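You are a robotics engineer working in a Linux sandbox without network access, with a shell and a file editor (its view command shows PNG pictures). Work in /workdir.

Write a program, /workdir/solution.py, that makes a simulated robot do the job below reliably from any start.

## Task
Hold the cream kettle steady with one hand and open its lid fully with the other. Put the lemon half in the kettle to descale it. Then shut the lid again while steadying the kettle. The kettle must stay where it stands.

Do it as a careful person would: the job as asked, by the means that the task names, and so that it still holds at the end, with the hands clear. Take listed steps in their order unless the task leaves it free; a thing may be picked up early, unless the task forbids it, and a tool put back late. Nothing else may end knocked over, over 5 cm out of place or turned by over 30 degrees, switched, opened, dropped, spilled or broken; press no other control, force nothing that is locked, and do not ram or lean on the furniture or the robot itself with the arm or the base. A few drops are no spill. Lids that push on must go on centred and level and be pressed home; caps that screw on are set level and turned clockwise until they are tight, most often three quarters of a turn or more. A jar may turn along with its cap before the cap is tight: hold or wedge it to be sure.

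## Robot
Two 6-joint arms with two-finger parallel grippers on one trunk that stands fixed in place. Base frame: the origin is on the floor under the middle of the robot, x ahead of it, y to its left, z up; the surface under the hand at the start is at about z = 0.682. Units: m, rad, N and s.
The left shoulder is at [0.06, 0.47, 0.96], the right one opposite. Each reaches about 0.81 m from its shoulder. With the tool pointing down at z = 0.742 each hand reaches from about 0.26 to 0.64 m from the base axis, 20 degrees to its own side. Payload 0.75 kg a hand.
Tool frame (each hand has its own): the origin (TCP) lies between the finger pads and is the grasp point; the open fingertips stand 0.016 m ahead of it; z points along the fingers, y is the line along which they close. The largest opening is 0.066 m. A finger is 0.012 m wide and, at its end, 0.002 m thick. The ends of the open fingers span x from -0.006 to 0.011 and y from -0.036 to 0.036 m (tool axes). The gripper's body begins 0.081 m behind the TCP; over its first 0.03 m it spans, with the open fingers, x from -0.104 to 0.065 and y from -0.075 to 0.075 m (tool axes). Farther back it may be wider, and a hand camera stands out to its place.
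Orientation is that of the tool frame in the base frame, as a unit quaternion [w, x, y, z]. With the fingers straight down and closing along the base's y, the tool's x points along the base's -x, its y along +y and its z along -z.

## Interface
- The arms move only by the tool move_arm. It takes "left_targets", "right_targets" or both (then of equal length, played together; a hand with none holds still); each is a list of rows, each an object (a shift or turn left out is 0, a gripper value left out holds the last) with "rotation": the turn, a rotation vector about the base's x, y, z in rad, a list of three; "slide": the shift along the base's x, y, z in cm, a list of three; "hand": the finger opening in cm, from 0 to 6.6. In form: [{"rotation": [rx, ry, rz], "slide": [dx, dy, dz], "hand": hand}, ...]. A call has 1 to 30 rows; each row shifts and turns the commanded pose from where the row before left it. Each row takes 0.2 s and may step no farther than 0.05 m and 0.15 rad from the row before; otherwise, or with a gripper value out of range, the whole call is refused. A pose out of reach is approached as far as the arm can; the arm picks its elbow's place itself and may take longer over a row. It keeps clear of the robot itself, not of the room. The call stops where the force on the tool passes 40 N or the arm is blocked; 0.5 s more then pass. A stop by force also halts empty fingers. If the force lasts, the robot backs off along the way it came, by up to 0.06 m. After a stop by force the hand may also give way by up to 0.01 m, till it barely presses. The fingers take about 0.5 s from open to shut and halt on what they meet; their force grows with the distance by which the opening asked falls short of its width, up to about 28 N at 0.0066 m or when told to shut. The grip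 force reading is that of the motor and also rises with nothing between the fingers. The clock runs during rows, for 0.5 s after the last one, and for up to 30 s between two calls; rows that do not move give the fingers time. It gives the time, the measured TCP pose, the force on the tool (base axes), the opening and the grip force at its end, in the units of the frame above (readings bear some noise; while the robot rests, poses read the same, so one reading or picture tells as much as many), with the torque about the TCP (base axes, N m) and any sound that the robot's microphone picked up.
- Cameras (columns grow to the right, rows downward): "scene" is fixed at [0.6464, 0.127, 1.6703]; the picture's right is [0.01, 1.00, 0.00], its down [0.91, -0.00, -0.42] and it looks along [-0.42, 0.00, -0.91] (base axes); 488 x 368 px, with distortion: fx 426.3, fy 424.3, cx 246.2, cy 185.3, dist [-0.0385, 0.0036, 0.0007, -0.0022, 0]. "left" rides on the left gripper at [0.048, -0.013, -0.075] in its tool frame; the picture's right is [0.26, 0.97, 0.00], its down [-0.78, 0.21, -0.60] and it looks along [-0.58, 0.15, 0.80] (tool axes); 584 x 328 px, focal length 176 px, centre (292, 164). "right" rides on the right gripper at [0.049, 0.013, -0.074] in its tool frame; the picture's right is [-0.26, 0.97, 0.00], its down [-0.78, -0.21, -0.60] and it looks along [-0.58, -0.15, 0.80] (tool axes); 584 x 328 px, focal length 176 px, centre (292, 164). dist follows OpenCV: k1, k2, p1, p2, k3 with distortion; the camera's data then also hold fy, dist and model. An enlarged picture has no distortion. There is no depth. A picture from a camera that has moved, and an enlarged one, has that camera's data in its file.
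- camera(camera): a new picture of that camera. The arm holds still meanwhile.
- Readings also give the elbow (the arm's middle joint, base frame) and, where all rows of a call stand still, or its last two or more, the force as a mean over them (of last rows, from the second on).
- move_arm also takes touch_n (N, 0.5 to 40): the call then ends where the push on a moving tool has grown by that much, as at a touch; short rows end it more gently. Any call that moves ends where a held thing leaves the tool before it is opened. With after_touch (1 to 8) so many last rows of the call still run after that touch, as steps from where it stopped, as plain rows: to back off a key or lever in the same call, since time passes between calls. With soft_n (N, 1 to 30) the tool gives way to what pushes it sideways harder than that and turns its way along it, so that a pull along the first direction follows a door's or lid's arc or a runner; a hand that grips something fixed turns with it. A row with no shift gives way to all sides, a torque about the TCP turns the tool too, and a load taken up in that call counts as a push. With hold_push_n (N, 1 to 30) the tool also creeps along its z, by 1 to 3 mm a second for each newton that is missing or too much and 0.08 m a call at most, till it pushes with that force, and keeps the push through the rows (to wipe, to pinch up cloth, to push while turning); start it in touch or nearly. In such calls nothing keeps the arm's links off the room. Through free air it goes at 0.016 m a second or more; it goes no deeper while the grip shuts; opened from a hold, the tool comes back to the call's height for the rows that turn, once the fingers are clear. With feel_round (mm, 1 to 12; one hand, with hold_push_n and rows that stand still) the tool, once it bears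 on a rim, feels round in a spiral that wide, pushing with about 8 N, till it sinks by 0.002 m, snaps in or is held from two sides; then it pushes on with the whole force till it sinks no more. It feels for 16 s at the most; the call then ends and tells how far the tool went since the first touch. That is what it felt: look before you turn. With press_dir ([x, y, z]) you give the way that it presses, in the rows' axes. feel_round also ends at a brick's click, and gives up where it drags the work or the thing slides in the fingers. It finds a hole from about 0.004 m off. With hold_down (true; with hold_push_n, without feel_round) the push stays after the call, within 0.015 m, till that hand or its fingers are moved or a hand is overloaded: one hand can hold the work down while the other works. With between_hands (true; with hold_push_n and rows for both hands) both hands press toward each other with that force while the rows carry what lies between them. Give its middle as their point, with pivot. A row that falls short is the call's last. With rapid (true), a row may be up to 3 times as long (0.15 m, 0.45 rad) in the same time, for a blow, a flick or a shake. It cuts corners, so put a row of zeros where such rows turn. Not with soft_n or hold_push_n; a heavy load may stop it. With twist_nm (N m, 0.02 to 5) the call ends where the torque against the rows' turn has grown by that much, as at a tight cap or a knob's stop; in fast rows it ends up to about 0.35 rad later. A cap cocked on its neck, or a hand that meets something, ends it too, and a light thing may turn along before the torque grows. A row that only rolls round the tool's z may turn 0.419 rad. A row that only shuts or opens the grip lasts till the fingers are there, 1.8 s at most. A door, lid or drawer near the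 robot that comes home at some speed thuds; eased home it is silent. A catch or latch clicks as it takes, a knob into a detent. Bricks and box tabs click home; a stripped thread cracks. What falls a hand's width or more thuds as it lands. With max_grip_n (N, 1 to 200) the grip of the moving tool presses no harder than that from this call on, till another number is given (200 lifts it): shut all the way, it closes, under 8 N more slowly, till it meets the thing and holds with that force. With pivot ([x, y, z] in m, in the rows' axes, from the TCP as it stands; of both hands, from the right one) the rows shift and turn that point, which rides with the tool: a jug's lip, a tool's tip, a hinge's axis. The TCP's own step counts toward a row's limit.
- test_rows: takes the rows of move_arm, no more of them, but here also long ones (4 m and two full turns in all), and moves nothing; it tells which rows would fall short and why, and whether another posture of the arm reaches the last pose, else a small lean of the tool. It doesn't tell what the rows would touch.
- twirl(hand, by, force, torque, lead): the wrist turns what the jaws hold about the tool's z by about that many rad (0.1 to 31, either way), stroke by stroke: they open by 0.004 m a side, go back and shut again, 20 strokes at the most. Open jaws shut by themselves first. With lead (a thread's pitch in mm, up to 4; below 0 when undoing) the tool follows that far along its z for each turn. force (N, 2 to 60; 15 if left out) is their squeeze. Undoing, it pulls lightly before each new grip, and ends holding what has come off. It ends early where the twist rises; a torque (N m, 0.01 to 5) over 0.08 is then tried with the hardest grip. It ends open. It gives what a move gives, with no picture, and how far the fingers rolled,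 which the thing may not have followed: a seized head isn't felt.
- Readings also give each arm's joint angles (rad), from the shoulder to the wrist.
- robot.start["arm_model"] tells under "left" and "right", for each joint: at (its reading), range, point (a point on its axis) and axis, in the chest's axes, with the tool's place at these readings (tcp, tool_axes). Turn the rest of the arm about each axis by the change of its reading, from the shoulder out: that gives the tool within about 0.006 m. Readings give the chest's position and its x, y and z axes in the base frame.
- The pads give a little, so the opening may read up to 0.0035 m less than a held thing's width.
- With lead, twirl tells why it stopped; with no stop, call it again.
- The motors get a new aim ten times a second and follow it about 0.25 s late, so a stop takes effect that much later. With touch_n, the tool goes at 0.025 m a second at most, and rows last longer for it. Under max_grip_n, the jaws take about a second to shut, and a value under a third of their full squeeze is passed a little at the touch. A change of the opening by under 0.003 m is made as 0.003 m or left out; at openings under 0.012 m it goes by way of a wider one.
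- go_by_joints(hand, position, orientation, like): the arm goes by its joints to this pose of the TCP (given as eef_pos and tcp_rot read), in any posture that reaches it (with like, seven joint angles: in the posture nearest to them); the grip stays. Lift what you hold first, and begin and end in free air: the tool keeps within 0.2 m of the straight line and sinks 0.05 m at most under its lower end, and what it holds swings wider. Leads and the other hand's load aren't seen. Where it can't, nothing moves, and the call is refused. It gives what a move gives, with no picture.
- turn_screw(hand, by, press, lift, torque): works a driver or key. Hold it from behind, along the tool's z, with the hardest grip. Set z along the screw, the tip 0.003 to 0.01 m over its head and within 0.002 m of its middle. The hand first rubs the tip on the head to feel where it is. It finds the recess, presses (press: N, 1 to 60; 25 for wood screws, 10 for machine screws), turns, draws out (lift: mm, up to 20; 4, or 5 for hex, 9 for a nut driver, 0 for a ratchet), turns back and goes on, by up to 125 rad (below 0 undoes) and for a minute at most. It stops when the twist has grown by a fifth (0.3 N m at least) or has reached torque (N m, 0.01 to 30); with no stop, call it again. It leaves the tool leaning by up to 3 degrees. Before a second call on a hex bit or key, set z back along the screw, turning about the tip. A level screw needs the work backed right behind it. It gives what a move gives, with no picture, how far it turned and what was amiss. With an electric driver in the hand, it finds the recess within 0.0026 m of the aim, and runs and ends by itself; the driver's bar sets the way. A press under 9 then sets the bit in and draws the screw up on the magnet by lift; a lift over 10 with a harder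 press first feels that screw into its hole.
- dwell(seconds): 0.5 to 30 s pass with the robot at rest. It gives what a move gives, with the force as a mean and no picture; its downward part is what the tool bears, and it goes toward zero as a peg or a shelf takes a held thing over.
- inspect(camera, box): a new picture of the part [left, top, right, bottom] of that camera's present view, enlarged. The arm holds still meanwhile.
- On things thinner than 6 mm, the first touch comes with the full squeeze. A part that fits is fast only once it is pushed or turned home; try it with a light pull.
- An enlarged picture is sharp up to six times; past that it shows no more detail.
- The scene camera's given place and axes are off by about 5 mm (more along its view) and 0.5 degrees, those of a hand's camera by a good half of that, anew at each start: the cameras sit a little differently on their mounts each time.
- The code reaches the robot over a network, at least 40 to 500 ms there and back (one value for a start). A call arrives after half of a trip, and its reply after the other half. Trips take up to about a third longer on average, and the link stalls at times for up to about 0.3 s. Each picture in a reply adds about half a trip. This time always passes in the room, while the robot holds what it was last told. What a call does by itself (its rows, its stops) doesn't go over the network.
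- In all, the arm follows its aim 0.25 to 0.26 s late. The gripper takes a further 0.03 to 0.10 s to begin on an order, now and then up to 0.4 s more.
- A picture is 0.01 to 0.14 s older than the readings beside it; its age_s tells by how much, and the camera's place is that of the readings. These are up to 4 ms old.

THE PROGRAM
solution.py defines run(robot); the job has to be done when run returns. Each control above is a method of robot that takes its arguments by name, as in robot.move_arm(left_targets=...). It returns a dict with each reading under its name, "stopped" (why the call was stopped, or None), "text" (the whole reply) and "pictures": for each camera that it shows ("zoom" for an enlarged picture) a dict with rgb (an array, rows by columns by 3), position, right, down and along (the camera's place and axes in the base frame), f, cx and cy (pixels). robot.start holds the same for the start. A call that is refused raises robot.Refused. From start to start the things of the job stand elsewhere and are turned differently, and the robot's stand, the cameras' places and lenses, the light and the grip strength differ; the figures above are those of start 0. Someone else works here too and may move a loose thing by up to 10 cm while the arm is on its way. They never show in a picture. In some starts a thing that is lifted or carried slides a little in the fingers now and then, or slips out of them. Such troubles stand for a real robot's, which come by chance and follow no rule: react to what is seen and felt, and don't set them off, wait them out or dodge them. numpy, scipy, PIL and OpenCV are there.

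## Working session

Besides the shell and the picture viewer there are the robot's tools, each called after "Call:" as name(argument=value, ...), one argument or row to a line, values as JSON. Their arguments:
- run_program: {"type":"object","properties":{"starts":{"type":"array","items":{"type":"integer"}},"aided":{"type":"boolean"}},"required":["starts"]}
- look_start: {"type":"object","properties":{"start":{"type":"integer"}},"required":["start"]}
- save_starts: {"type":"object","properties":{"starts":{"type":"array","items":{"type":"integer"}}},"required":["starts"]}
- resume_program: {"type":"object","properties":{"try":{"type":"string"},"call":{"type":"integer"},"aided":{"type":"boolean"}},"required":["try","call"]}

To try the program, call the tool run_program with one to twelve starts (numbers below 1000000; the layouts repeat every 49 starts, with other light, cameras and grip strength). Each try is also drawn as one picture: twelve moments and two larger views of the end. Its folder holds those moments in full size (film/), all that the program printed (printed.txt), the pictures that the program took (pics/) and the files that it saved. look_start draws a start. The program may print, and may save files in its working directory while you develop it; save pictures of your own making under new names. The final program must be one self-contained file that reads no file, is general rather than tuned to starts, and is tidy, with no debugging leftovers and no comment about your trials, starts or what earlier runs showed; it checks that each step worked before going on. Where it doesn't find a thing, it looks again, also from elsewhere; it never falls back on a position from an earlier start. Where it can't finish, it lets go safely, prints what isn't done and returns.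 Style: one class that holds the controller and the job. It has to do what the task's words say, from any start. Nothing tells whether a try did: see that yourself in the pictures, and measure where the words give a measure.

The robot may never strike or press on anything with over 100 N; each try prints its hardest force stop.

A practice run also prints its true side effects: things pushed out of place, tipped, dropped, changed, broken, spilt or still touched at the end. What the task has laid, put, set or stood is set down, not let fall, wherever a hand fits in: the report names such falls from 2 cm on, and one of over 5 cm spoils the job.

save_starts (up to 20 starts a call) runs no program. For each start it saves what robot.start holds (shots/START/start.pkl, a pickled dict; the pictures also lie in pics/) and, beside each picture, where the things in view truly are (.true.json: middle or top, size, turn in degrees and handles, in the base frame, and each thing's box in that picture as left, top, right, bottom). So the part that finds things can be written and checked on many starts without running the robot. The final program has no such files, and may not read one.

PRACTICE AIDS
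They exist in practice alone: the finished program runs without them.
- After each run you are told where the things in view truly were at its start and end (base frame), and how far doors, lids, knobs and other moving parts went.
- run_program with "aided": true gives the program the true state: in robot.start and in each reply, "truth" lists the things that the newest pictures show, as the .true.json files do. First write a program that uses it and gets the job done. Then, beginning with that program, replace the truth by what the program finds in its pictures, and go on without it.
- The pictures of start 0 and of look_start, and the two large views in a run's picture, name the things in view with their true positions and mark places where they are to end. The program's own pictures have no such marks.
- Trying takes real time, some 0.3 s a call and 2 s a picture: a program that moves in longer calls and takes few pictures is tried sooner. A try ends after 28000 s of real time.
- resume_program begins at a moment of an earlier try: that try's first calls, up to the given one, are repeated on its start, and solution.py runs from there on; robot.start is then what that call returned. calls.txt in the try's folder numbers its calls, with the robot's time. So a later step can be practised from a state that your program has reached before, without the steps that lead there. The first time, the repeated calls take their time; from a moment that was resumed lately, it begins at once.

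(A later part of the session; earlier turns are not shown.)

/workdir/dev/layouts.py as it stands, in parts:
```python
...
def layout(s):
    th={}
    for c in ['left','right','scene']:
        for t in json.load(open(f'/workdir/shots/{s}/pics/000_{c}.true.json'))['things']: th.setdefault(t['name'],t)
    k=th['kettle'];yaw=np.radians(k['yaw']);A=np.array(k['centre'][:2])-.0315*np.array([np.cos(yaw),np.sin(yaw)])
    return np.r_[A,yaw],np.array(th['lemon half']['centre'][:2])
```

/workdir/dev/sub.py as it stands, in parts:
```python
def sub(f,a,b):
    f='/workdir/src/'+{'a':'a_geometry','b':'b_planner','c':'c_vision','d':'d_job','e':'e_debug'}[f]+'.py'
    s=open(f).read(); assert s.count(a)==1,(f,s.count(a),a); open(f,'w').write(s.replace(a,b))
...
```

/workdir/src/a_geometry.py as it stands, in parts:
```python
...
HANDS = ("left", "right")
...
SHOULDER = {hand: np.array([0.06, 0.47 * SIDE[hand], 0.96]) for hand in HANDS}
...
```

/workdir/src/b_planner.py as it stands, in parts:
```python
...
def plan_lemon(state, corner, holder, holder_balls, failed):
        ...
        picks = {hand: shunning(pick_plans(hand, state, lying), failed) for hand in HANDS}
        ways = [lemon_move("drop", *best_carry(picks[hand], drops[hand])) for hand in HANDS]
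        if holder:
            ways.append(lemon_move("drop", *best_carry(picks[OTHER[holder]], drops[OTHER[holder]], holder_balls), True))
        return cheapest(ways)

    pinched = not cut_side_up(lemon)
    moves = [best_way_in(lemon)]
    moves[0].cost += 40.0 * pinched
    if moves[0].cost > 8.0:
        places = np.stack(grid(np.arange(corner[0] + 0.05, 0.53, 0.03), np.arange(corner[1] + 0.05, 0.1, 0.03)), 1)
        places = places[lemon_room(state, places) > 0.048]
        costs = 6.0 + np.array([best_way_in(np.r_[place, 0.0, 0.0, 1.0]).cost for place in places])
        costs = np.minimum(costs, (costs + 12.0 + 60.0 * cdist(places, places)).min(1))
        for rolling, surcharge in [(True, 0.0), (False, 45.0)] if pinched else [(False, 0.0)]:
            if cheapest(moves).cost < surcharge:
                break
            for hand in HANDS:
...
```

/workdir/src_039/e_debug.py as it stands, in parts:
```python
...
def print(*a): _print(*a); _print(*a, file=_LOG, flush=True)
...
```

```bash
cd /workdir && sed -n 1,380p src/d_job.py
```

```text
# ---------------------------------------------------------------- the job

PARK, LOOKOUT = ({hand: inverse(hand, np.array([x, y * SIDE[hand], 1.1]), spin(1, np.pi - 0.29), 1) for hand in HANDS}
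                 for x, y in ((0.3, 0.45), (0.26, 0.11)))
DRIFT = np.array([0.002, 0.003, 0.003, 0.005, 0.005, 0.005])  # of the joints' errors between two looks
ROW_SHARES = np.array([12.5, 12.5, 12.5, 12.5, 12.5, 7.5])  # rows for each joint's turn by a radian
LONGEST_SWING = np.array([0.6, 0.6, 0.6, 0.9, 0.6, 1.6])  # of each joint in one move by the joints
SPOUT_GRIP_N, LEMON_GRIP_N, FULL_GRIP_N = 8.0, 10.0, 200.0  # the spout slips out of a hard grip


def mirrored(hand, joints):
    """The left arm counts its rolling joints the other way round."""
    return joints * np.where([True, False, False, True, False, True], -SIDE[hand], 1.0)


def believable(found, wariness=0.8):
    """The more of an outline a picture shows, the less it can match by chance."""
    return found.count >= 24 and found.score > 0.22 + wariness / np.sqrt(found.count) and found.surprise < 60


class KettleJob:
    """The controller of both arms, the estimate of the scene, and the steps of the job."""

    def __init__(self, robot):
        self.robot = robot
        self.troubles = (RuntimeError, ValueError, robot.Refused)
        self.mean, self.cov = np.zeros(len(STATE_SPREAD)), np.diag(STATE_SPREAD ** 2)
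        self.joints, self.gap, self.force = {}, {}, {}
        self.clicks = 0  # heard since the lid's catch was last freed
        self.read(robot.start)
        self.aim = dict(self.joints)  # the commanded joints
        self.gripped_at = {}  # the joints at which each hand closed on what it holds
        self.near = set()  # the hands that are within the standoff of a thing
        self.carrier = self.carried_from = None  # the hand that has the lemon, and its joints at the pick
        self.left_over_mouth = False  # whether the lemon last left the fingers above the open kettle
        self.failed = []  # the plans whose grip a hand could not get to
        self.plan = self.overview = None

    # ------------------------------------------------------------ moving

    def read(self, reply):
        for hand in HANDS:
            self.joints[hand] = mirrored(hand, np.delete(reply[hand + "_joint angles"], 2))
            self.gap[hand] = reply[hand + "_finger_gap"]
            self.force[hand] = np.linalg.norm(reply[hand + "_ft_force"])
        self.clicks += sum(line.startswith("heard") and "click" in line for line in reply["text"].splitlines())
        stopped = reply["stopped"]
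        if stopped:
            self.forget_aims()
        if stopped and "left the tool" in stopped:
            self.lose_hold("left" if "(left" in stopped else "right")
        return stopped

    def forget_aims(self):
        """After a stop the robot commands both arms to where they are."""
        self.aim = {hand: joints + lag(hand, joints)[0] for hand, joints in self.joints.items()}

    def stopped_late(self):
        """Close to its force limit the robot may still stop once the call has ended."""
        if max(self.force.values()) < 36.0:
            return False
        if not self.read(self.robot.dwell(seconds=1.0)) and max(self.force.values()) > 28.0:
            return False
        self.forget_aims()
        return True

    def lose_hold(self, hand):
        self.gripped_at.pop(hand, None)
        if hand == self.carrier:
            self.release_lemon(DROP_GAP)
        raise RuntimeError("the %s hand lost its hold" % hand)

    def posture(self, hand):
        return self.joints[hand] + self.mean[SLACK[hand]]

    def tool(self, hand):
        return forward(hand, self.posture(hand))[:2]

    def balls(self, hand):
        return arm_balls(hand, self.posture(hand), self.gap[hand])

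    def at_kettle(self, pose):
        return to_base(self.mean, *pose)

    def strain(self, hand):
        """How far something holds the tool back, beyond what weight and friction explain."""
        joints = self.joints[hand]
        sag, play = lag(hand, joints)
        lead = self.aim[hand] - joints - sag
        return jacobian(hand, joints) @ (lead - np.clip(lead, -play, play))

    def drive(self, hand, goals, pace):
        """Command the joints through these readings, ahead by their lag; tells whether the arm was stopped."""
        aims, here = [self.aim[hand]], self.joints[hand]
        for goal in goals:
            (sag, play), step = lag(hand, goal), goal - here
            moving = np.abs(step) > 0.0015
            aim = goal + sag + np.where(moving, np.sign(step) * play, np.clip(aims[-1] - goal - sag, -play, play))
            start = np.clip(aims[-1], *np.sort([aim - step * moving, aim], axis=0))
            here = np.where(moving, goal, here)
            for first, last, stride in ((aims[-1], start, 0.03), (start, aim, pace)):
                length = np.linalg.norm(np.subtract(*forward(hand, np.array([first, last]))[0]))
                count = max(length / stride, np.abs(last - first) @ ROW_SHARES)
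                aims += list(np.linspace(first, last, int(count + (0.5 if last is start else 1.0)) + 1)[1:])
        self.aim[hand] = aims[-1]
        positions, turns = forward(hand, np.array(aims))[:2]
        rows = [{"slide": (100 * slide).tolist(), "rotation": turn_between(before, after).tolist()}
                for slide, before, after in zip(np.diff(positions, axis=0), turns, turns[1:])]
        for first in range(0, len(rows), 30):
            if self.read(self.robot.move_arm(**{hand + "_targets": rows[first:first + 30]})) or self.stopped_late():
                return True
        return False

    def readings_for(self, hand, position, turn):
        """The joint readings that truly bring the tool to these poses in the present posture."""
        here = self.posture(hand)
        joints = inverse(hand, position, turn, np.sign(here[4]))
        if np.isnan(joints).any():
            raise RuntimeError("the %s hand cannot reach that far" % hand)
        return self.joints[hand] + (joints - here + np.pi) % (2 * np.pi) - np.pi

    def follow(self, hand, position, turn, pace=0.008):
        """Lead the tool through these poses; where it touches something, the soft joints give way."""
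        self.drive_through(hand, self.readings_for(hand, position, turn).reshape(-1, 6), pace)

    def drive_through(self, hand, goals, pace):
        for _ in range(6):
            if not self.drive(hand, goals, pace):
                return
            if not self.stretched(hand):
                break
            goals = goals[min(np.abs(goals - self.joints[hand]).sum(1).argmin() + 1, len(goals) - 1):]
        raise RuntimeError("the %s arm was stopped" % hand)

    def stretched(self, hand):
        """Near full reach the joints' friction makes up most of the force reading that stops a move."""
        return np.linalg.norm(forward(hand, self.joints[hand])[3] - SHOULDER[hand]) > 0.5

    def move(self, hand, position, turn, within=0.01, pace=0.015):
        """Go straight to a pose and correct what is left over, unless something is in the way."""
        start, start_turn = self.tool(hand)
        shares = np.linspace(0.0, 1.0, int(np.linalg.norm(position - start) / 0.03) + 2)[1:, None]
        turns = Rotation.from_rotvec(shares * turn_between(start_turn, turn)).as_matrix() @ start_turn
        self.follow(hand, start + shares * (position - start), turns, pace)
        for _ in range(3):
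            miss = position - self.tool(hand)[0]
            if np.linalg.norm(miss) < within or np.linalg.norm(self.strain(hand)) > 0.004:
                break
            step = np.linalg.solve(jacobian(hand, self.posture(hand))[:, :3], miss)
            self.drive(hand, [self.joints[hand] + np.pad(np.clip(step, -0.03, 0.03), (0, 3))], pace)
        if np.linalg.norm(position - self.tool(hand)[0]) > within + 0.008:
            raise RuntimeError("the %s hand did not get to its place" % hand)

    def lean(self, hand, force):
        """Push on what the hand grips with this force, given in kettle axes.

        Should the thing yield, the arm would spring sideways too, so half of that is taken up beforehand.
        """
        rest = self.gripped_at[hand]
        moves = spin(2, -self.mean[2]) @ jacobian(hand, rest)
        sideways = moves[1] / STIFFNESS @ moves.T
        force = force - 0.5 * Y * (sideways @ force) / sideways[1]
        return self.drive(hand, [rest + force @ moves / STIFFNESS], 0.004)

    def ease(self, hand):
        """Stop pushing, and leave the arm where it is."""
        self.drive(hand, [self.joints[hand]], 0.004)

    def set_gap(self, hand, gap, grip_n=FULL_GRIP_N):
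        self.read(self.robot.move_arm(**{hand + "_targets": [{"hand": 100 * gap}]}, max_grip_n=grip_n))

    def grip(self, hand, thing, least, most, grip_n=FULL_GRIP_N):
        self.set_gap(hand, 0.0, grip_n)
        if not least < self.gap[hand] < most:
            raise RuntimeError("the %s hand missed the %s" % (hand, thing))
        self.gripped_at[hand] = self.joints[hand]

    def routes(self, hand, target):
        """Ways through two raised postures to the target that keep clear of everything, best first."""
        start = self.posture(hand)
        lift, fold, turn = grid([0.0, 0.2, 0.45], [0.0, 0.7], SIDE[hand] * np.array([0.0, 0.35, -0.2]))
        detours = np.pad(np.c_[turn, -lift, fold * lift], ((0, 0), (0, 3)))
        vias = [np.vstack([end + detours, np.r_[PARK[hand][:3], end[3:]]]) for end in (start, target)]
        routes = np.array([[start, first, second, target] for first in vias[0] for second in vias[1]])
        legs = np.diff(routes, axis=1)
        samples = routes[:, :3, None] + np.linspace(0.0, 1.0, 12)[:, None] * legs[:, :, None]
        balls = arm_balls(hand, samples, self.gap[hand])
        room = np.minimum(clearance(balls, self.mean, self.mean[LID]),
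                          room_between(balls, self.balls(OTHER[hand])))
        room = (room - LEMON_RADIUS * (BALLS < 2) * (hand == self.carrier)).min(-1)
        lengths = np.linalg.norm(legs * [3.0, 3.0, 2.0, 1.0, 1.0, 0.5], axis=-1)
        cost = (lengths * (1 + shortfall(room, 0.06, 0.012).mean(-1))).sum(1)
        needed = min(0.015, room[0, 0, 0] - 0.003, room[0, -1, -1] - 0.003)
        clear = (room.min((1, 2)) > needed) & (limit_room(routes[:, 1:3]).min(1) > -0.15)
        return [routes[k] for k in np.argsort(cost) if clear[k]]

    def swing_to(self, hand, joints):
        """One short move by the joints to these readings."""
        sag, play = lag(hand, joints)
        aim = np.clip(joints + sag + np.sign(joints - self.joints[hand]) * play, JOINT_LOW + 0.02, JOINT_HIGH - 0.02)
        position, turn = forward(hand, aim)[:2]
        quaternion, like = np.roll(Rotation.from_matrix(turn).as_quat(), 1), np.insert(mirrored(hand, aim), 2, 0.0)
        if self.read(self.robot.go_by_joints(hand=hand, position=position.tolist(),
                                             orientation=quaternion.tolist(), like=like.tolist())):
            raise RuntimeError("the %s arm was stopped on its way" % hand)
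        self.aim[hand] = aim

    def travel(self, hand, target):
        """Go round the kettle and the other arm to a posture."""
        for choice, stride in enumerate((1.0, 0.5, 0.7, 0.35)):
            routes = self.routes(hand, target)
            if not routes:
                break
            route = routes[min(4 * (choice // 2), len(routes) - 1)] - self.mean[SLACK[hand]]
            if hand == self.carrier:
                return self.drive_through(hand, resample(route, 13)[1:], 0.025)
            try:
                for start, end in zip(route, route[1:]):
                    count = int(np.ceil((np.abs(end - start) / LONGEST_SWING).max() / stride - 0.01))
                    for joints in np.linspace(start, end, count + 1)[1:]:
                        self.swing_to(hand, joints)
                return
            except self.robot.Refused:
                continue
        raise RuntimeError("no free way for the %s arm" % hand)

    def back_off(self, hand, distance=STANDOFF):
        if hand in self.near:
            self.move(hand, *backed(*self.tool(hand), distance))
            self.near.discard(hand)

    def let_go(self, hand):
        """Give up what the hand holds without a jolt, and draw the hand back."""
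        if hand == self.carrier:
            self.put_back(hand)
        if hand in self.gripped_at:
            self.drive(hand, [self.gripped_at.pop(hand)], 0.004)
        if self.gap[hand] < HANDLE_GAP - 0.004:
            self.set_gap(hand, HANDLE_GAP)
        self.back_off(hand)

    def park(self, hand):
        self.let_go(hand)
        if np.abs(self.posture(hand) - PARK[hand]).max() > 0.2:
            self.travel(hand, PARK[hand])

    # ------------------------------------------------------------ seeing

    def view(self, camera, picture=None):
        """A picture together with the arms' readings and the balls that may hide things in it."""
        joints, gaps, carrier = dict(self.joints), dict(self.gap), self.carrier

        def obstacles(state):
            centres, radii = [], []
            for hand in HANDS:
                posture = joints[hand] + state[SLACK[hand]]
                shown = BALLS < (2 * len(FINGER_BALLS) if hand == camera else len(BALLS))
                centres.append(arm_balls(hand, posture, gaps[hand])[shown])
                radii.append(BALL_RADII[shown])
                if hand == carrier:
                    centres.append([forward(hand, posture)[0]])
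                    radii.append([LEMON_RADIUS + 0.004])
            return np.concatenate(centres), np.concatenate(radii)

        picture = picture or self.robot.camera(camera=camera)["pictures"][camera]
        return SimpleNamespace(camera=camera, picture=picture, joints=joints.get(camera), gap=gaps.get(camera),
                               obstacles=obstacles)

    def close_view(self, point, radius):
        """An enlarged scene picture of the space round a point."""
        whole = SimpleNamespace(camera="scene", picture=self.robot.start["pictures"]["scene"])
        spots = pixels(self.mean, whole, point + radius * np.vstack([np.eye(3), -np.eye(3)]))
        size = np.array(whole.picture["rgb"].shape[1::-1])
        low = np.clip(spots.min(0), 0, size - 40)
        box = np.r_[low, np.clip(spots.max(0), low + 40, size)].astype(int).tolist()
        return self.view("scene", self.robot.inspect(camera="scene", box=box)["pictures"]["zoom"])

    def doubt(self, part, spread):
        indices = np.arange(len(self.mean))[part]
        self.cov[indices, indices] += np.square(spread)

    def adopt(self, found):
        if believable(found):
            self.mean, self.cov = found.mean, (found.cov + found.cov.T) / 2
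        return believable(found)

    def assume_lid(self, angle, spread=0.005):
        self.mean, self.cov = loosened(self.mean, self.cov, LID, angle, spread)

    def look(self, hand, model=kettle_outline):
        """Correct the estimate from a picture of this hand's camera; tells whether the thing is there."""
        view = self.view(hand)
        self.doubt(SLACK[hand], DRIFT)
        if model is lemon_outline:
            self.doubt(LEMON, [0.002, 0.002] + [0.15 * cut_side_up(self.mean[LEMON])] * 2 + [0.0])
            return (self.adopt(fit(self.mean, self.cov, view, model))
                    or self.adopt(search_lemon(self.mean, self.cov, view)))
        if self.adopt(fit(self.mean, self.cov, view, model)):
            return True
        self.doubt(SLACK[hand], 4 * DRIFT)
        self.doubt(KETTLE, [0.005, 0.005, 0.05])
        return self.adopt(fit(self.mean, self.cov, view, model))

    def kettle_view(self):
        return self.close_view(self.at_kettle((np.array([0.02, 0.0, 0.17]), np.eye(3)))[0], 0.19)

    def lid_is_open(self):
        """The mouth is as dark as the lid, so a lid that is down has to match far better than an upright one."""
        view = self.kettle_view()
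        self.doubt(KETTLE, [0.001, 0.001, 0.015])
        upright, down = (fit(*loosened(self.mean, self.cov, LID, angle, 0.02), view, kettle_outline)
                         for angle in (OPEN, min(self.mean[LID], AJAR)))
        is_open = upright.lid_score > max(0.17, 0.46 * down.lid_score)
        if not self.adopt(upright if is_open else down):
            raise RuntimeError("the lid cannot be seen")
        if is_open:
            self.assume_lid(OPEN)
        return is_open

    def lid_angle(self, hand, guess, spread):
        """Measure the lid's angle with this hand's camera."""
        self.assume_lid(guess, spread)
        self.look(hand)
        return self.mean[LID]

    def search(self, finder):
        """Look for a thing all over the counter; failing that, again with the arms aside, then from each hand."""
        if self.adopt(finder(self.mean, self.cov, self.view("scene"))):
            return True
        self.clear()
        if self.adopt(finder(self.mean, self.cov, self.view("scene"))):
            return True
        return any(self.search_from(hand, finder) for hand in HANDS)

    def search_from(self, hand, finder):
        self.set_gap(hand, WIDE)
        self.travel(hand, LOOKOUT[hand])
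        self.doubt(SLACK[hand], DRIFT)
        found = finder(self.mean, self.cov, self.view(hand))
        self.park(hand)
        return believable(found, 3.0) and self.adopt(found)

    def hands_in_leaving_order(self):
        return sorted(HANDS, key=lambda hand: self.plan is not None and hand == self.plan.hold.hand)

    def approach(self, plan, pose, gap, distances, model=kettle_outline):
        """Go to a grip's standoff and close in on `pose`, looking before each step; tells whether the thing stayed."""
        hand, planned = plan.hand, pose()[0]
        self.back_off(hand)
        standoff = inverse(hand, *backed(*pose(), STANDOFF), np.sign(plan.joints[0, 4]))
        fits = np.abs(standoff - plan.joints[0]).max() < 0.6
        if gap is not None and abs(gap - self.gap[hand]) > 0.002:
            self.set_gap(hand, gap)
        try:
            self.travel(hand, standoff if fits else plan.joints[0])
        except RuntimeError:
            self.failed.append(plan)
            raise
        for step, distance in enumerate(distances):
            seen = self.look(hand, model) or (step > 0 and model is kettle_outline and self.gripped_at)
            if not seen or np.linalg.norm(pose()[0] - planned) > 0.03:
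                return False
            self.near.add(hand)
            self.move(hand, *backed(*pose(), distance), within=0.0025 + distance / 10)
        return True

    def approach_kettle(self, plan, pose, gap, distances):
        if not self.approach(plan, lambda: self.at_kettle(pose), gap, distances):
            raise RuntimeError("the %s hand does not see the kettle where it was" % plan.hand)

    # ------------------------------------------------------------ the steps

    def survey(self):
        """Find the kettle, move the arms aside and measure their errors against it."""
        pictures = self.robot.start["pictures"]
        for hand in HANDS:
            self.adopt(fit(self.mean, self.cov, self.view(hand, pictures[hand]), finger_outline))
        self.mean[:2] = COUNTER_GRID.mean(0)  # till the kettle is found, the arms keep off the counter's middle
        self.adopt(search_kettle(self.mean, self.cov, self.view("scene", pictures["scene"])))
        for hand in HANDS:
```

```bash
cd /workdir && sed -n 380,700p src/d_job.py; sed -n 295,351p src/c_vision.py; cat dev/t_far.py
```

```text
        for hand in HANDS:
            self.park(hand)
            self.adopt(fit(self.mean, self.cov, self.view(hand), finger_outline))
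        self.overview = self.view("scene")
        self.find_kettle()

    def find_kettle(self):
        if not self.search(search_kettle):
            raise RuntimeError("the kettle was not found")
        if not self.lid_is_open():
            self.assume_lid(np.clip(self.mean[LID], 0.0, AJAR), 0.02)
        self.plan = plan_lid(self.mean)
        if self.plan is None:
            raise RuntimeError("the kettle's handle and lid are out of reach")

    def hold_kettle(self):
        plan = self.plan.hold
        if plan.hand in self.gripped_at:
            return
        self.park(OTHER[plan.hand])
        if self.plan.by_spout:
            self.approach_kettle(plan, spout_pose(plan.grip), SPOUT_GAP, (0.035, 0.012, 0.0))
            self.grip(plan.hand, "spout", 0.005, 0.03, SPOUT_GRIP_N)
        else:
            self.approach_kettle(plan, handle_pose(plan.grip), HANDLE_GAP, (0.035, 0.0))
            self.grip(plan.hand, "handle", 0.014, 0.032)
        self.doubt(KETTLE, [0.002, 0.002, 0.02])
        self.steady(0.0)

    def steady(self, pull):
        """Bear down on the kettle, the harder the more the other hand pulls at the lid."""
        inward = 0.0 if self.plan.by_spout else -1.5 - 0.3 * pull
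        self.lean(self.plan.hold.hand, [inward, 0.0, -5.0 - 0.8 * pull])

    def grip_knob(self, lid):
        plan = self.plan.knob
        standoff = SimpleNamespace(hand=plan.hand, joints=plan.joints[::-1] if lid > 1.0 else plan.joints)
        self.approach_kettle(standoff, knob_pose(plan.grip, lid), KNOB_GAP, (0.03, 0.0))
        self.grip(plan.hand, "knob", 0.015, 0.03)

    def swing_lid(self, start, end):
        """Lead the lid by its knob a stretch at a time, giving way where the hinge holds the hand off its arc."""
        hand = self.plan.knob.hand
        lids = np.linspace(start, end, int(abs(end - start) / 0.08) + 2)
        positions, turns = self.at_kettle(knob_pose(self.plan.knob.grip, lids))
        for first in range(1, len(lids), 4):
            off, along = self.tool(hand)[0] - positions[first - 1], unit(positions[first] - positions[first - 1])
            positions = positions + off - along * (off @ along)
            self.follow(hand, positions[first:first + 4], turns[first:first + 4])
            self.gripped_at[hand] = self.joints[hand]
            if self.gap[hand] < 0.013:
                self.lose_hold(hand)
            if np.linalg.norm(self.strain(hand)) > 0.015:
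                raise RuntimeError("the lid does not follow its knob")

    def free_catch(self):
        """Pull the knob up, harder by steps, till the lid comes."""
        hand = self.plan.knob.hand
        start = self.tool(hand)[0]
        for pull in np.arange(3.0, 34.0, 3.0):
            if pull > 6.0:
                self.steady(pull - 6.0)
            self.lean(hand, [0.1 * pull, 0.0, pull])
            if self.gap[hand] < 0.013:
                break
            if (self.tool(hand)[0] - start)[2] > 0.005:
                self.clicks = 0
                self.steady(0.0)
                return
        raise RuntimeError("the lid's catch did not give")

    def get_under_lid(self):
        """Slip the lower finger into the slot in front of the lid; where it is held back, aim lower or higher."""
        plan = self.plan.fork
        hand = plan.hand
        entry, under = fork_pose(plan.grip, FORK_LIDS[0], tip=SLOT), fork_pose(plan.grip, FORK_LIDS[0])
        self.approach_kettle(plan, backed(*entry, 0.012), WIDE, (0.025, 0.0))
        for shift in (0.0, 0.003, -0.003, 0.006):
            shift = shift * plan.grip["flip"] * entry[1][:, 1]
            self.look(hand)
            self.move(hand, *self.at_kettle(backed(entry[0] + shift, entry[1], 0.006)), within=0.0015)
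            inside = self.at_kettle((under[0] + shift, under[1]))
            self.follow(hand, *inside, 0.004)
            if (inside[0] - self.tool(hand)[0]) @ inside[1][:, 2] < 0.004:
                return
            self.move(hand, *self.at_kettle(backed(*entry, 0.014)))
        raise RuntimeError("the finger did not get under the lid")

    def lift_with_finger(self):
        """Lift the lid a stretch at a time; a fingertip that sticks to it is not forced on toward the hinge."""
        hand, grip = self.plan.fork.hand, dict(self.plan.fork.grip)
        for start, end in zip(FORK_LIDS, FORK_LIDS[1:]):
            self.follow(hand, *self.at_kettle(fork_pose(grip, np.linspace(start, end, 4)[1:])))
            toward_hinge = turned(spin(2, self.mean[2]) @ spin(1, end), X)
            if end > 0.0 and self.strain(hand) @ toward_hinge > 0.0022:
                grip["lever"] = FIRST_LEVER
        self.assume_lid(OPEN, 0.05)
        self.back_off(hand)

    def open_lid(self):
        if self.mean[LID] > 1.0:
            return
        opener = self.plan.knob.hand
        self.hold_kettle()
        self.grip_knob(self.mean[LID] if self.mean[LID] > AJAR / 2 else 0.0)
        self.free_catch()
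        if self.plan.fork:
            self.swing_lid(UNLATCHED, AJAR + 0.03)
            self.assume_lid(AJAR, 0.02)
            self.let_go(opener)
            self.get_under_lid()
            self.lift_with_finger()
        else:
            self.swing_lid(0.1, OPEN + 0.02)
            self.assume_lid(OPEN, 0.05)
            self.let_go(opener)
        self.park(opener)
        if not self.lid_is_open():
            raise RuntimeError("the lid did not stay open")

    def pick_lemon(self, plan):
        """Tells whether the hand got the lemon."""
        hand = plan.hand
        if not self.approach(plan, lambda: raised(*lemon_pose(plan.grip, self.mean[LEMON]), 0.006), WIDE,
                             (0.04, 0.01, 0.0), lemon_outline):
            return False
        self.follow(hand, *lemon_pose(plan.grip, self.mean[LEMON]), 0.004)
        self.ease(hand)
        self.set_gap(hand, 0.0, LEMON_GRIP_N)
        if not 0.04 < self.gap[hand] < 0.058:
            self.set_gap(hand, WIDE)
            return False
        self.carrier, self.carried_from = hand, self.posture(hand)
        return True

    def nudge_lemon(self, plan):
        if self.approach(plan, lambda: nudge_pose(plan.grip, self.mean[LEMON], 0.0), NUDGE_GAP,
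                         (0.04, 0.01, 0.0), lemon_outline):
            self.follow(plan.hand, *nudge_pose(plan.grip, self.mean[LEMON], 1.0), 0.004)

    def check_lemon(self, hand):
        if self.gap[hand] < 0.018:
            self.lose_hold(hand)

    def release_lemon(self, gap):
        hand = self.carrier
        place = in_kettle_axes(self.mean, self.tool(hand)[0])
        self.carrier, self.left_over_mouth = None, np.linalg.norm(place[:2]) < RIM_RADIUS + 0.015
        self.set_gap(hand, gap)

    def put_back(self, hand):
        """Set the lemon down where it was picked up."""
        if self.gap[hand] < 0.018:
            return self.release_lemon(DROP_GAP)
        pose = forward(hand, self.carried_from)[:2]
        if np.linalg.norm(self.tool(hand)[0] - pose[0]) > 0.07:
            self.back_off(hand, 0.05)
            self.travel(hand, inverse(hand, *raised(*pose, 0.06), np.sign(self.carried_from[4])))
        self.near.add(hand)
        self.move(hand, *raised(*pose, 0.005), within=0.004)
        self.follow(hand, *pose, 0.004)
        self.release_lemon(WIDE)

    def shift_lemon(self, plan):
        """Leave the lemon where it is easy to take; set on its edge, it rolls onto its peel."""
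        hand = plan.hand
        positions, turns = shift_poses(plan.grip, self.mean[LEMON])
        self.follow(hand, positions[:-1], turns[:-1], 0.015)
        self.check_lemon(hand)
        self.follow(hand, positions[-1], turns[-1], 0.004)
        self.release_lemon(WIDE)

    def drop_lemon(self, plan):
        hand = plan.hand
        self.move(hand, *raised(*self.tool(hand), 0.06))
        self.near.discard(hand)
        self.check_lemon(hand)
        self.approach_kettle(plan, drop_pose(plan.grip, False), None, (0.04, 0.0))
        self.check_lemon(hand)
        self.look(hand)
        self.move(hand, *self.at_kettle(drop_pose(plan.grip)), within=0.003, pace=0.008)
        self.check_lemon(hand)
        self.release_lemon(DROP_GAP)
        self.read(self.robot.dwell(seconds=0.5))
        self.move(hand, *self.at_kettle(drop_pose(plan.grip, False)), within=0.004)

    def move_lemon(self):
        """Take the lemon into the kettle or to a better place; tells whether it was let go in the kettle's mouth."""
        holder = self.plan.hold.hand
        plan = plan_lemon(self.mean, counter_corner(self.mean, self.overview),
                          holder if holder in self.gripped_at else None, self.balls(holder), self.failed)
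        if plan is None:
            raise RuntimeError("the lemon is out of reach")
        hand, dropped = plan.pick.hand, False
        if not plan.holding:
            self.clear()
        if not self.lid_is_open():
            self.open_lid()
        elif plan.kind == "nudge":
            self.nudge_lemon(plan.pick)
        elif self.pick_lemon(plan.pick):
            try:
                if plan.kind == "drop":
                    self.drop_lemon(plan.drop)
                    dropped = True
                else:
                    self.shift_lemon(plan.pick)
            except RuntimeError as trouble:
                if self.carrier:
                    raise
                print("Setback with the lemon: %s" % trouble)
        if hand not in self.gripped_at:
            self.park(hand)
        return dropped

    def put_lemon_in(self):
        """The water hides the lemon: it is in once it has left the fingers over the mouth and is not on the counter."""
        for _ in range(14):
            if not self.search(search_lemon):
                if self.left_over_mouth:
                    return
                raise RuntimeError("the lemon was not found")
            self.adopt(search_lemon(self.mean, self.cov, self.close_view(lemon_frame(self.mean[LEMON])[0], 0.08)))
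            if self.move_lemon() and not self.adopt(search_lemon(self.mean, self.cov, self.view("scene"))):
                return
        raise RuntimeError("no hand could take the lemon to the kettle")

    def lower_with_fingers(self):
        """Hook the open lid with the upper finger, then let it ride down on the lower one, which keeps off the rim."""
        plan = self.plan.fork
        hand, gap = plan.hand, plan.grip["gap"]
        standoff = SimpleNamespace(hand=hand, joints=plan.joints[::-1])
        self.approach_kettle(standoff, backed(*fork_pose(plan.grip, OPEN, gap), 0.003), WIDE, (0.045, 0.0))
        self.set_gap(hand, gap)
        self.follow(hand, *self.at_kettle(fork_pose(plan.grip, np.linspace(OPEN, FORK_LIDS[-3], 8)[1:], gap)))
        self.set_gap(hand, WIDE)
        self.follow(hand, *self.at_kettle(fork_pose(plan.grip, np.linspace(FORK_LIDS[-3], LET_DOWN, 10)[1:])))
        self.follow(hand, *self.at_kettle(fork_pose(plan.grip, FORK_LIDS[0], tip=ABOVE_SLOT)), 0.004)
        self.assume_lid(AJAR, 0.02)
        self.back_off(hand)
        if self.lid_is_open():
            raise RuntimeError("the finger did not hook the lid")

    def lower_by_knob(self):
        """Where the pads bind on the knob as it turns in them, the hand lets go so as to take it anew."""
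        hand = self.plan.knob.hand
        self.grip_knob(OPEN)
        self.swing_lid(OPEN, AJAR + 0.02)
        if np.linalg.norm(self.strain(hand)) > 0.006:
            self.let_go(hand)

    def press_home(self):
        """Press the knob, harder by steps, till the catch clicks; a catch that has clicked before is spared."""
        hand, clicks = self.plan.knob.hand, self.clicks
        for push in np.arange(4.0, 14.0 if clicks else 35.0, 3.0):
            if self.lean(hand, [-0.2 * push, 0.0, -push]) or self.clicks > clicks:
                break
        self.gripped_at[hand] = self.joints[hand]

    def shut_lid(self):
        opener = self.plan.knob.hand
        self.hold_kettle()
        if self.lid_is_open():
            if self.plan.fork:
                self.lower_with_fingers()
            else:
                self.lower_by_knob()
        if opener not in self.gripped_at:
            self.assume_lid(AJAR, 0.02)
            self.grip_knob(AJAR)
        self.press_home()
        self.let_go(opener)
        if self.lid_angle(opener, AJAR / 2, 0.03) > AJAR / 2 and not self.clicks:
            raise RuntimeError("the lid did not latch")
        self.assume_lid(0.0)

    def clear(self):
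        for hand in self.hands_in_leaving_order():
            self.park(hand)

    def recover(self):
        """Let go of everything and take stock."""
        self.clear()
        if self.plan:
            self.find_kettle()

    def run(self):
        steps = [("find the kettle", self.survey), ("open the lid", self.open_lid),
                 ("put the lemon half in the kettle", self.put_lemon_in), ("shut the lid", self.shut_lid)]
        setbacks = 0
        while steps and setbacks < 6:
            try:
                if setbacks:
                    self.recover()
                while steps:
                    steps[0][1]()
                    steps.pop(0)
            except self.troubles as trouble:
                print("Setback while trying to %s: %s" % (steps[0][0], trouble))
                setbacks += 1
        undone = [name for name, _ in steps]
        undone += ["move the %s hand clear" % hand for hand in self.hands_in_leaving_order() if not self.withdraw(hand)]
        print("Not done: " + ", ".join(undone) if undone else "Done.")

    def withdraw(self, hand):
        """Tells whether the hand got clear."""
        for _ in range(3):
            try:
                self.park(hand)
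                return True
            except self.troubles as trouble:
                print("Setback while moving the %s hand clear: %s" % (hand, trouble))
        return False


def run(robot):
    KettleJob(robot).run()
    """Find the kettle anywhere on the counter: first a dark disc at its height, then the yaw."""
    light = channels(view, 1.5)[..., 0]
    inside, outside = (ring_spots(mean, view, radius, HINGE[2]) for radius in (0.047, 0.068))
    contrast = np.clip(sample(light, outside) - sample(light, inside), -0.3, 0.6).mean(0)
    contrast *= (sample(light, inside) > 0).mean(0) > 0.7
    slopes, guesses = gradients(view, 2.0), []
    nudges = np.stack(grid([-3.0, 0.0, 3.0], [-3.0, 0.0, 3.0]), 1)
    for place in peaks(contrast, COUNTER_GRID, 6, 0.03) + [mean[:2]]:
        for yaw in around(10):
            guess = np.r_[place, yaw, mean[3:]]
            outline, spots, normals = visible_outline(guess, view, kettle_outline)
            if len(outline) > 60:
                strength = edge_strength(slopes, spots[:, None] + nudges, normals, outline[:, 6:9])
                guesses.append((certainty(strength).mean(0).max(), *guess[KETTLE]))
    guesses = np.array(guesses).reshape(-1, 4)
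    fits = [fit(*loosened(mean, cov, KETTLE, guess, [0.008, 0.008, 0.15]), view, kettle_outline)
            for guess in peaks(guesses[:, 0], guesses[:, 1:], 4, 0.3)]
    return max(fits, key=lambda found: found.merit, default=NOTHING)


def search_lemon(mean, cov, view):
    """Find the lemon anywhere on the free counter as a yellow spot of its size; its cut side is paler than its peel."""
    yellow = channels(view, 1.0)[..., 1]
    inside, outside = (sample(yellow, ring_spots(mean, view, radius, 0.016)) for radius in (0.012, 0.038))
    contrast = np.percentile(inside, 30, axis=0) - np.maximum(np.percentile(outside, 70, axis=0), 0.0)
    contrast *= (COUNTER_GRID < [CLUTTER_FRONT + 2 * LEMON_RADIUS, CLUTTER_SIDE]).all(1)
    best = contrast.argmax()
    if contrast[best] < 0.35:
        return NOTHING
    spot = (contrast > 0.6 * contrast[best]) & (np.linalg.norm(COUNTER_GRID - COUNTER_GRID[best], axis=1) < 0.03)
    pale = np.median(inside[:, spot]) - np.median(outside[:, spot]) < 1.15

    def fitted(lean, spread):
        guess = np.r_[COUNTER_GRID[spot].mean(0), lean]
        return fit(*loosened(mean, cov, LEMON, guess, [0.008, 0.008, spread, spread, 1e-4]), view, lemon_outline)

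    on_face = NOTHING if pale else fitted([0.0, 0.0, 0.0], 1e-4)
    if on_face.score > 0.55:
        return on_face
    on_peel = max((fitted(lean, 0.15) for lean in np.r_[[Z], rings([0.45], [1.0], 6)]), key=lambda found: found.merit)
    return on_peel if 0.75 * on_peel.merit > on_face.merit else on_face


def counter_corner(mean, view):
    """The x of the counter's front edge and the y of its right one: the innermost long, straight lines."""
    image, corner = channels(view, 0.8), []
    for order, across, along in ((1, np.arange(0.2, 0.345, 0.002), np.arange(-0.17, 0.33, 0.004)),
                                 (-1, np.arange(-0.37, -0.17, 0.002), np.arange(0.34, 0.6, 0.004))):
        strip = np.stack(np.meshgrid(across, along, indexing="ij")[::order], -1)
        strip = sample(image, pixels(mean, view, np.insert(strip, 2, COUNTER, axis=-1)))
        steps = np.linalg.norm(strip[4:] - strip[:-4], axis=-1) * (strip[4:, :, 0] * strip[:-4, :, 0] > 0)
        strength = np.median(steps, axis=1)
        lines = across[2:-2][strength > max(0.7 * strength.max(), 0.08)]
        corner.append(lines.max() if len(lines) else across[-1])
    return np.array(corner)


from lplans import *
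k,l0=layout(38);C=corner(38)
for ang,ds in((38,(.685,.697,.705,.712)),(25,(.64,.665))):
  for d in ds:
    l=SHOULDER['right'][:2]+d*np.array([np.cos(np.radians(ang)),np.sin(np.radians(ang))]);t=time.time()
    P=plan_lemon(np.r_[k,OPEN,l,0,0,0],C,None,None,[]); print(d,l,P and (P.kind,round(P.cost,1),g(P.pick),'sh %.3f'%P.pick.joints[:,1].max()),'%.0fs'%(time.time()-t),flush=True)
```

```bash
cd /workdir/dev && cat lplans.py plans.py t_moved.py sub.py; cat ../build.sh; nproc
```

```text
from off import *
def g(p):
    if p is None: return '-'
    d=np.linalg.norm(forward(p.hand,p.joints)[3]-SHOULDER[p.hand],axis=1).max()
    return p.hand[0].upper()+'%.1f['%p.cost+','.join(f'{np.degrees(v):.0f}' if k in('azimuth','elevation','dip','roll') else f'{v*1000:.0f}' if k in('x','y','height','ahead','shy') else f'{v:g}' for k,v in p.grip.items() if k!='place')+']%.0f'%(d*1000)
def corner(s):
    st=pickle.load(open(f'/workdir/shots/{s}/start.pkl','rb'));return counter_corner(fresh()[0],mkview('scene',st['pictures']['scene'],st))
if __name__=='__main__':
  for s in (range(49) if len(sys.argv)<2 else map(int,sys.argv[1:])):
    k,l=layout(s);t=time.time();C=corner(s);o=f'{s} {np.degrees(k[2]):.0f} {C} ';l=np.r_[l,0,0,0]
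    for _ in range(4):
        P=plan_lemon(k,l,C,None,None,[])
        if not P: o+='NONE';break
        p=P.pick;o+=g(p)+' '
        if P.drop: o+=('' if l[4] else 'DIRECT ')+g(P.drop);break
        l=np.r_[np.array([p.grip['x'],p.grip['y']])+ROLLS*(p.grip['roll']!=0)*np.array([np.cos(p.grip['azimuth']),np.sin(p.grip['azimuth'])]),0,0,1]
    print(o,'%.0fs'%(time.time()-t),flush=True)
from off import *
def g(p):
    if p is None: return '-'
    d=np.linalg.norm(forward(p.hand,p.joints)[3]-SHOULDER[p.hand],axis=1).max()
    return p.hand[0].upper()+'%.1f['%p.cost+','.join(f'{np.degrees(v):.0f}' if k in('azimuth','elevation','pitch','skew','last_pitch','veer','roll') else f'{v*1000:.0f}' if k in('lever','aside','gap','height','ahead','shy') else f'{v:g}' for k,v in p.grip.items() if k!='sweep')+']%.0f'%(d*1000)
L=sorted(range(49),key=lambda s:layout(s)[0][2]) if len(sys.argv)<2 else map(int,sys.argv[1:])
for s in L:
    k,l=layout(s);t=time.time();P=plan_lid(k);t=time.time()-t;o=f'{s} {np.degrees(k[2]):.0f} '
    if P: o+=f'{P.cost:.1f} H {g(P.hold)} K {g(P.knob)} F {g(P.fork)}'
    print(o.replace('inf','-'),flush=True)
from lplans import *
def chain(k,l,C):
    o='';n=0
    for _ in range(4):
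        P=plan_lemon(k,l,C,None,None,[])
        if not P: return o+'NONE'
        p=P.pick;o+=g(p)+' '
        if P.drop: return o+('' if l[4] else 'DIRECT ')+g(P.drop)
        if 'way' in p.grip: o+='NUDGE ';l=np.r_[l[:2]+.85*(nudge_pose(p.grip,l,1.)[0]-nudge_pose(p.grip,l,0.)[0])[:2],0,0,0];continue
        l=np.r_[np.array([p.grip['x'],p.grip['y']])+ROLLS*(p.grip['roll']!=0)*np.array([np.cos(p.grip['azimuth']),np.sin(p.grip['azimuth'])]),0,0,l[4] or p.grip['roll']!=0]
    return o+'LOOP'
def moved(s,n):
    k,l0=layout(s);C=corner(s);rng=np.random.default_rng(s);out=[]
    while len(out)<n:
        a=rng.uniform(0,6.283);l=l0+rng.uniform(.05,.1)*np.array([np.cos(a),np.sin(a)])
        if (l-C).min()>.025 and lemon_room(k,l[None])[0]>.032 and l[0]<C[0]+.34: out.append(l)
    return k,C,out
if __name__=='__main__':
  for s in map(int,sys.argv[1:]):
    k,C,L=moved(s,3)
    for i,l in enumerate(L): print(s,i,'%.0f'%np.degrees(k[2]),k[:2],l,'room %.0f'%(1e3*lemon_room(k,l[None])[0]),chain(k,np.r_[l,0,0,0],C),flush=True)
def sub(f,a,b):
    f='/workdir/src/'+{'a':'a_geometry','b':'b_planner','c':'c_vision','d':'d_job','e':'e_debug'}[f]+'.py'
    s=open(f).read(); assert s.count(a)==1,(f,s.count(a),a); open(f,'w').write(s.replace(a,b))
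def between(f,a,b,new):
    f='/workdir/src/'+{'a':'a_geometry','b':'b_planner','c':'c_vision','d':'d_job','e':'e_debug'}[f]+'.py'
    s=open(f).read(); assert s.count(a)==1,(f,s.count(a),a); i=s.index(a); j=s.index(b,i+1) if b else len(s); open(f,'w').write(s[:i]+new+s[j:])
#!/bin/bash
cd /workdir
cat src/a_geometry.py src/b_planner.py src/c_vision.py src/d_job.py > solution.py
[ "$1" = final ] || cat src/e_debug.py >> solution.py
python -c "import solution"
2
```

```bash
cd /workdir && ls runs | tail -45; ls runs/041_start3076; cat runs/041_start3076/calls.txt | cut -c1-170 | tail -60; cat runs/041_start3076/printed.txt
```

```text
038_start167
038_start170
038_start172
038_start182
038_start186
038_start199
038_start212
038_start231
038_start280
039_start1029
039_start1033
039_start1037
039_start1041
039_start1045
039_start1049
039_start1053
039_start1057
039_start1061
039_start1065
039_start1069
039_start1073
040_start2059
040_start2063
040_start2067
040_start2071
040_start2075
040_start2079
040_start2083
040_start2087
040_start2091
040_start2095
040_start2099
040_start2103
041_start3040
041_start3044
041_start3048
041_start3052
041_start3056
041_start3060
041_start3064
041_start3068
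041_start3072
041_start3076
041_start3080
041_start3084
calls.txt
film
film.png
pics
printed.txt
solution.py
43 58.5 s camera
44 59.8 s move_arm
45 61.6 s move_arm
46 62.9 s move_arm
47 64.3 s move_arm
48 65.5 s move_arm
49 67.0 s move_arm
50 68.2 s move_arm
51 69.4 s move_arm
52 70.7 s move_arm
53 75.7 s move_arm
54 77.2 s go_by_joints
55 78.5 s go_by_joints
56 79.9 s go_by_joints
57 81.3 s go_by_joints
58 82.7 s go_by_joints
59 82.8 s inspect
60 83.6 s camera
61 83.9 s inspect
62 91.1 s inspect
63 93.4 s go_by_joints
64 94.8 s go_by_joints
65 96.1 s go_by_joints
66 97.4 s go_by_joints
67 98.5 s go_by_joints
68 98.6 s camera
69 101.0 s move_arm
70 101.1 s camera
71 104.7 s move_arm
72 106.5 s go_by_joints
73 107.8 s go_by_joints
74 109.2 s go_by_joints
75 110.5 s go_by_joints
76 110.6 s camera
77 110.9 s inspect
78 119.1 s move_arm
79 121.0 s move_arm
80 124.2 s move_arm
81 126.1 s go_by_joints
82 127.6 s go_by_joints
83 127.7 s camera
84 130.0 s inspect
85 131.8 s camera
86 132.2 s inspect
87 136.4 s camera
88 138.9 s inspect
89 140.8 s camera
90 141.1 s inspect
91 145.1 s camera
92 147.6 s inspect
93 149.5 s camera
94 149.8 s inspect
95 154.2 s camera
96 156.5 s inspect
97 158.3 s camera
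98 158.7 s inspect
99 163.0 s camera
100 165.4 s inspect
101 167.1 s camera
102 167.4 s inspect
Setback while trying to put the lemon half in the kettle: the lemon is out of reach
Setback while trying to put the lemon half in the kettle: the lemon is out of reach
Setback while trying to put the lemon half in the kettle: the lemon is out of reach
Setback while trying to put the lemon half in the kettle: the lemon is out of reach
Setback while trying to put the lemon half in the kettle: the lemon is out of reach
Setback while trying to put the lemon half in the kettle: the lemon is out of reach
Not done: put the lemon half in the kettle, shut the lid, move the hands clear
```

```bash
cd /workdir/dev && cat > e2.py <<'EOF'
from sub import *
sub('b','''    moves[0].cost += 40.0 * pinched
''','''    if pinched:
        moves[0].cost = 40.0 + 2.0 * moves[0].cost
''')
EOF
python e2.py && cd .. && ./build.sh && cd dev
sed -i 's/plan_lemon(k,l,C,None,None,\[\])/plan_lemon(np.r_[k,OPEN,l],C,None,None,[])/' lplans.py t_moved.py
sed -i 's/lemon_room(k,/lemon_room(np.r_[k,OPEN,l,0,0,0],/g' t_moved.py
sed -i 's/P=plan_lid(k)/P=plan_lid(np.r_[k,0,np.zeros(5)])/' plans.py
cat off.py; python t_far.py
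python - <<'EOF'
from off import *
d=np.array([[*layout(s)[1],*(np.linalg.norm(layout(s)[1]-SHOULDER[h][:2]) for h in HANDS)] for s in range(49)])
print(np.round(d[np.argsort(-d[:,2:].min(1))][:14],3))
rng=np.random.default_rng(0);bad=[]
for s in range(49):
    k,l=layout(s);a=rng.uniform(0,6.283,2000);r=rng.uniform(.04,.1,2000);p=l+r[:,None]*np.c_[np.cos(a),np.sin(a)]
    ok=np.linalg.norm(p-k[:2],axis=1)>.11
    dd=np.minimum(*(np.linalg.norm(p-SHOULDER[h][:2],axis=1) for h in HANDS))[ok]
    bad.append([(dd>t).mean() for t in (.68,.70,.72)])
print(np.mean(bad,0))
EOF
```

```text
import sys,pickle,json,time;sys.path.insert(0,'/workdir/dev')
from layouts import layout
from mont import mont
exec(''.join(open(f'/workdir/src/{n}.py').read() for n in('a_geometry','b_planner','c_vision')))
np.set_printoptions(precision=3,suppress=True,linewidth=200)
def jn(st,h):
    q=np.delete(np.array(st[h+'_joint angles']),2);q[[0,3,5]]*=-SIDE[h];return q
def mkview(cam,pic,st):
    J={h:jn(st,h) for h in HANDS};G={h:st[h+'_finger_gap'] for h in HANDS}
    def obstacles(state):
        b=[arm_balls(h,J[h]+state[SLACK[h]],G[h])[:18 if h==cam else None] for h in HANDS]
        return np.vstack(b),np.concatenate([BALL_RADII[:len(x)] for x in b])
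    return SimpleNamespace(camera=cam,picture=pic,joints=J.get(cam),gap=G.get(cam),obstacles=obstacles)
def draw(state,view,models,txt='',scale=1):
    im=(255*(view.picture['rgb'][:,:,::-1]/255.)**.7).astype(np.uint8).copy()
    if scale!=1: im=cv2.resize(im,None,fx=scale,fy=scale,interpolation=cv2.INTER_CUBIC)
    for m in models:
        o,sp,n=visible_outline(state,view,m)
        for u,k in zip(sp*scale,n):
            cv2.circle(im,(int(u[0]*16-8),int(u[1]*16-8)),12,(0,0,255),-1,shift=4)
    cv2.putText(im,txt,(3,im.shape[0]-6),0,.45,(0,255,255));return im
def fresh(): return np.zeros(39),np.diag(STATE_SPREAD**2)
0.685 [ 0.6   -0.048] ('nudge', np.float64(73.6), 'R23.6[200,44,-1,-0.045]555', 'sh 1.163') 6s
0.697 [ 0.609 -0.041] ('nudge', np.float64(196.5), 'R146.5[240,44,-1,0.045]571', 'sh 1.229') 5s
0.705 [ 0.616 -0.036] None 5s
0.712 [ 0.621 -0.032] None 5s
0.64 [ 0.64 -0.2 ] ('shift', np.float64(14.1), 'R14.1[180,1,44,0,180,524,-166]525', 'sh 1.090') 5s
0.665 [ 0.663 -0.189] ('shift', np.float64(19.5), 'R19.5[195,-1,53,18,-180,553,-128]551', 'sh 1.137') 5s
[[ 0.518 -0.035  0.682  0.632]
 [ 0.56  -0.095  0.754  0.625]
 [ 0.515 -0.043  0.686  0.624]
 [ 0.5   -0.066  0.693  0.597]
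 [ 0.467 -0.033  0.647  0.597]
 [ 0.533 -0.138  0.77   0.578]
 [ 0.519 -0.125  0.751  0.574]
 [ 0.432 -0.034  0.626  0.573]
 [ 0.551 -0.177  0.812  0.572]
 [ 0.531 -0.148  0.777  0.571]
 [ 0.533 -0.156  0.785  0.568]
 [ 0.401 -0.022  0.599  0.563]
 [ 0.47  -0.086  0.691  0.562]
 [ 0.46  -0.076  0.677  0.561]]
[0.008 0.003 0.   ]
```

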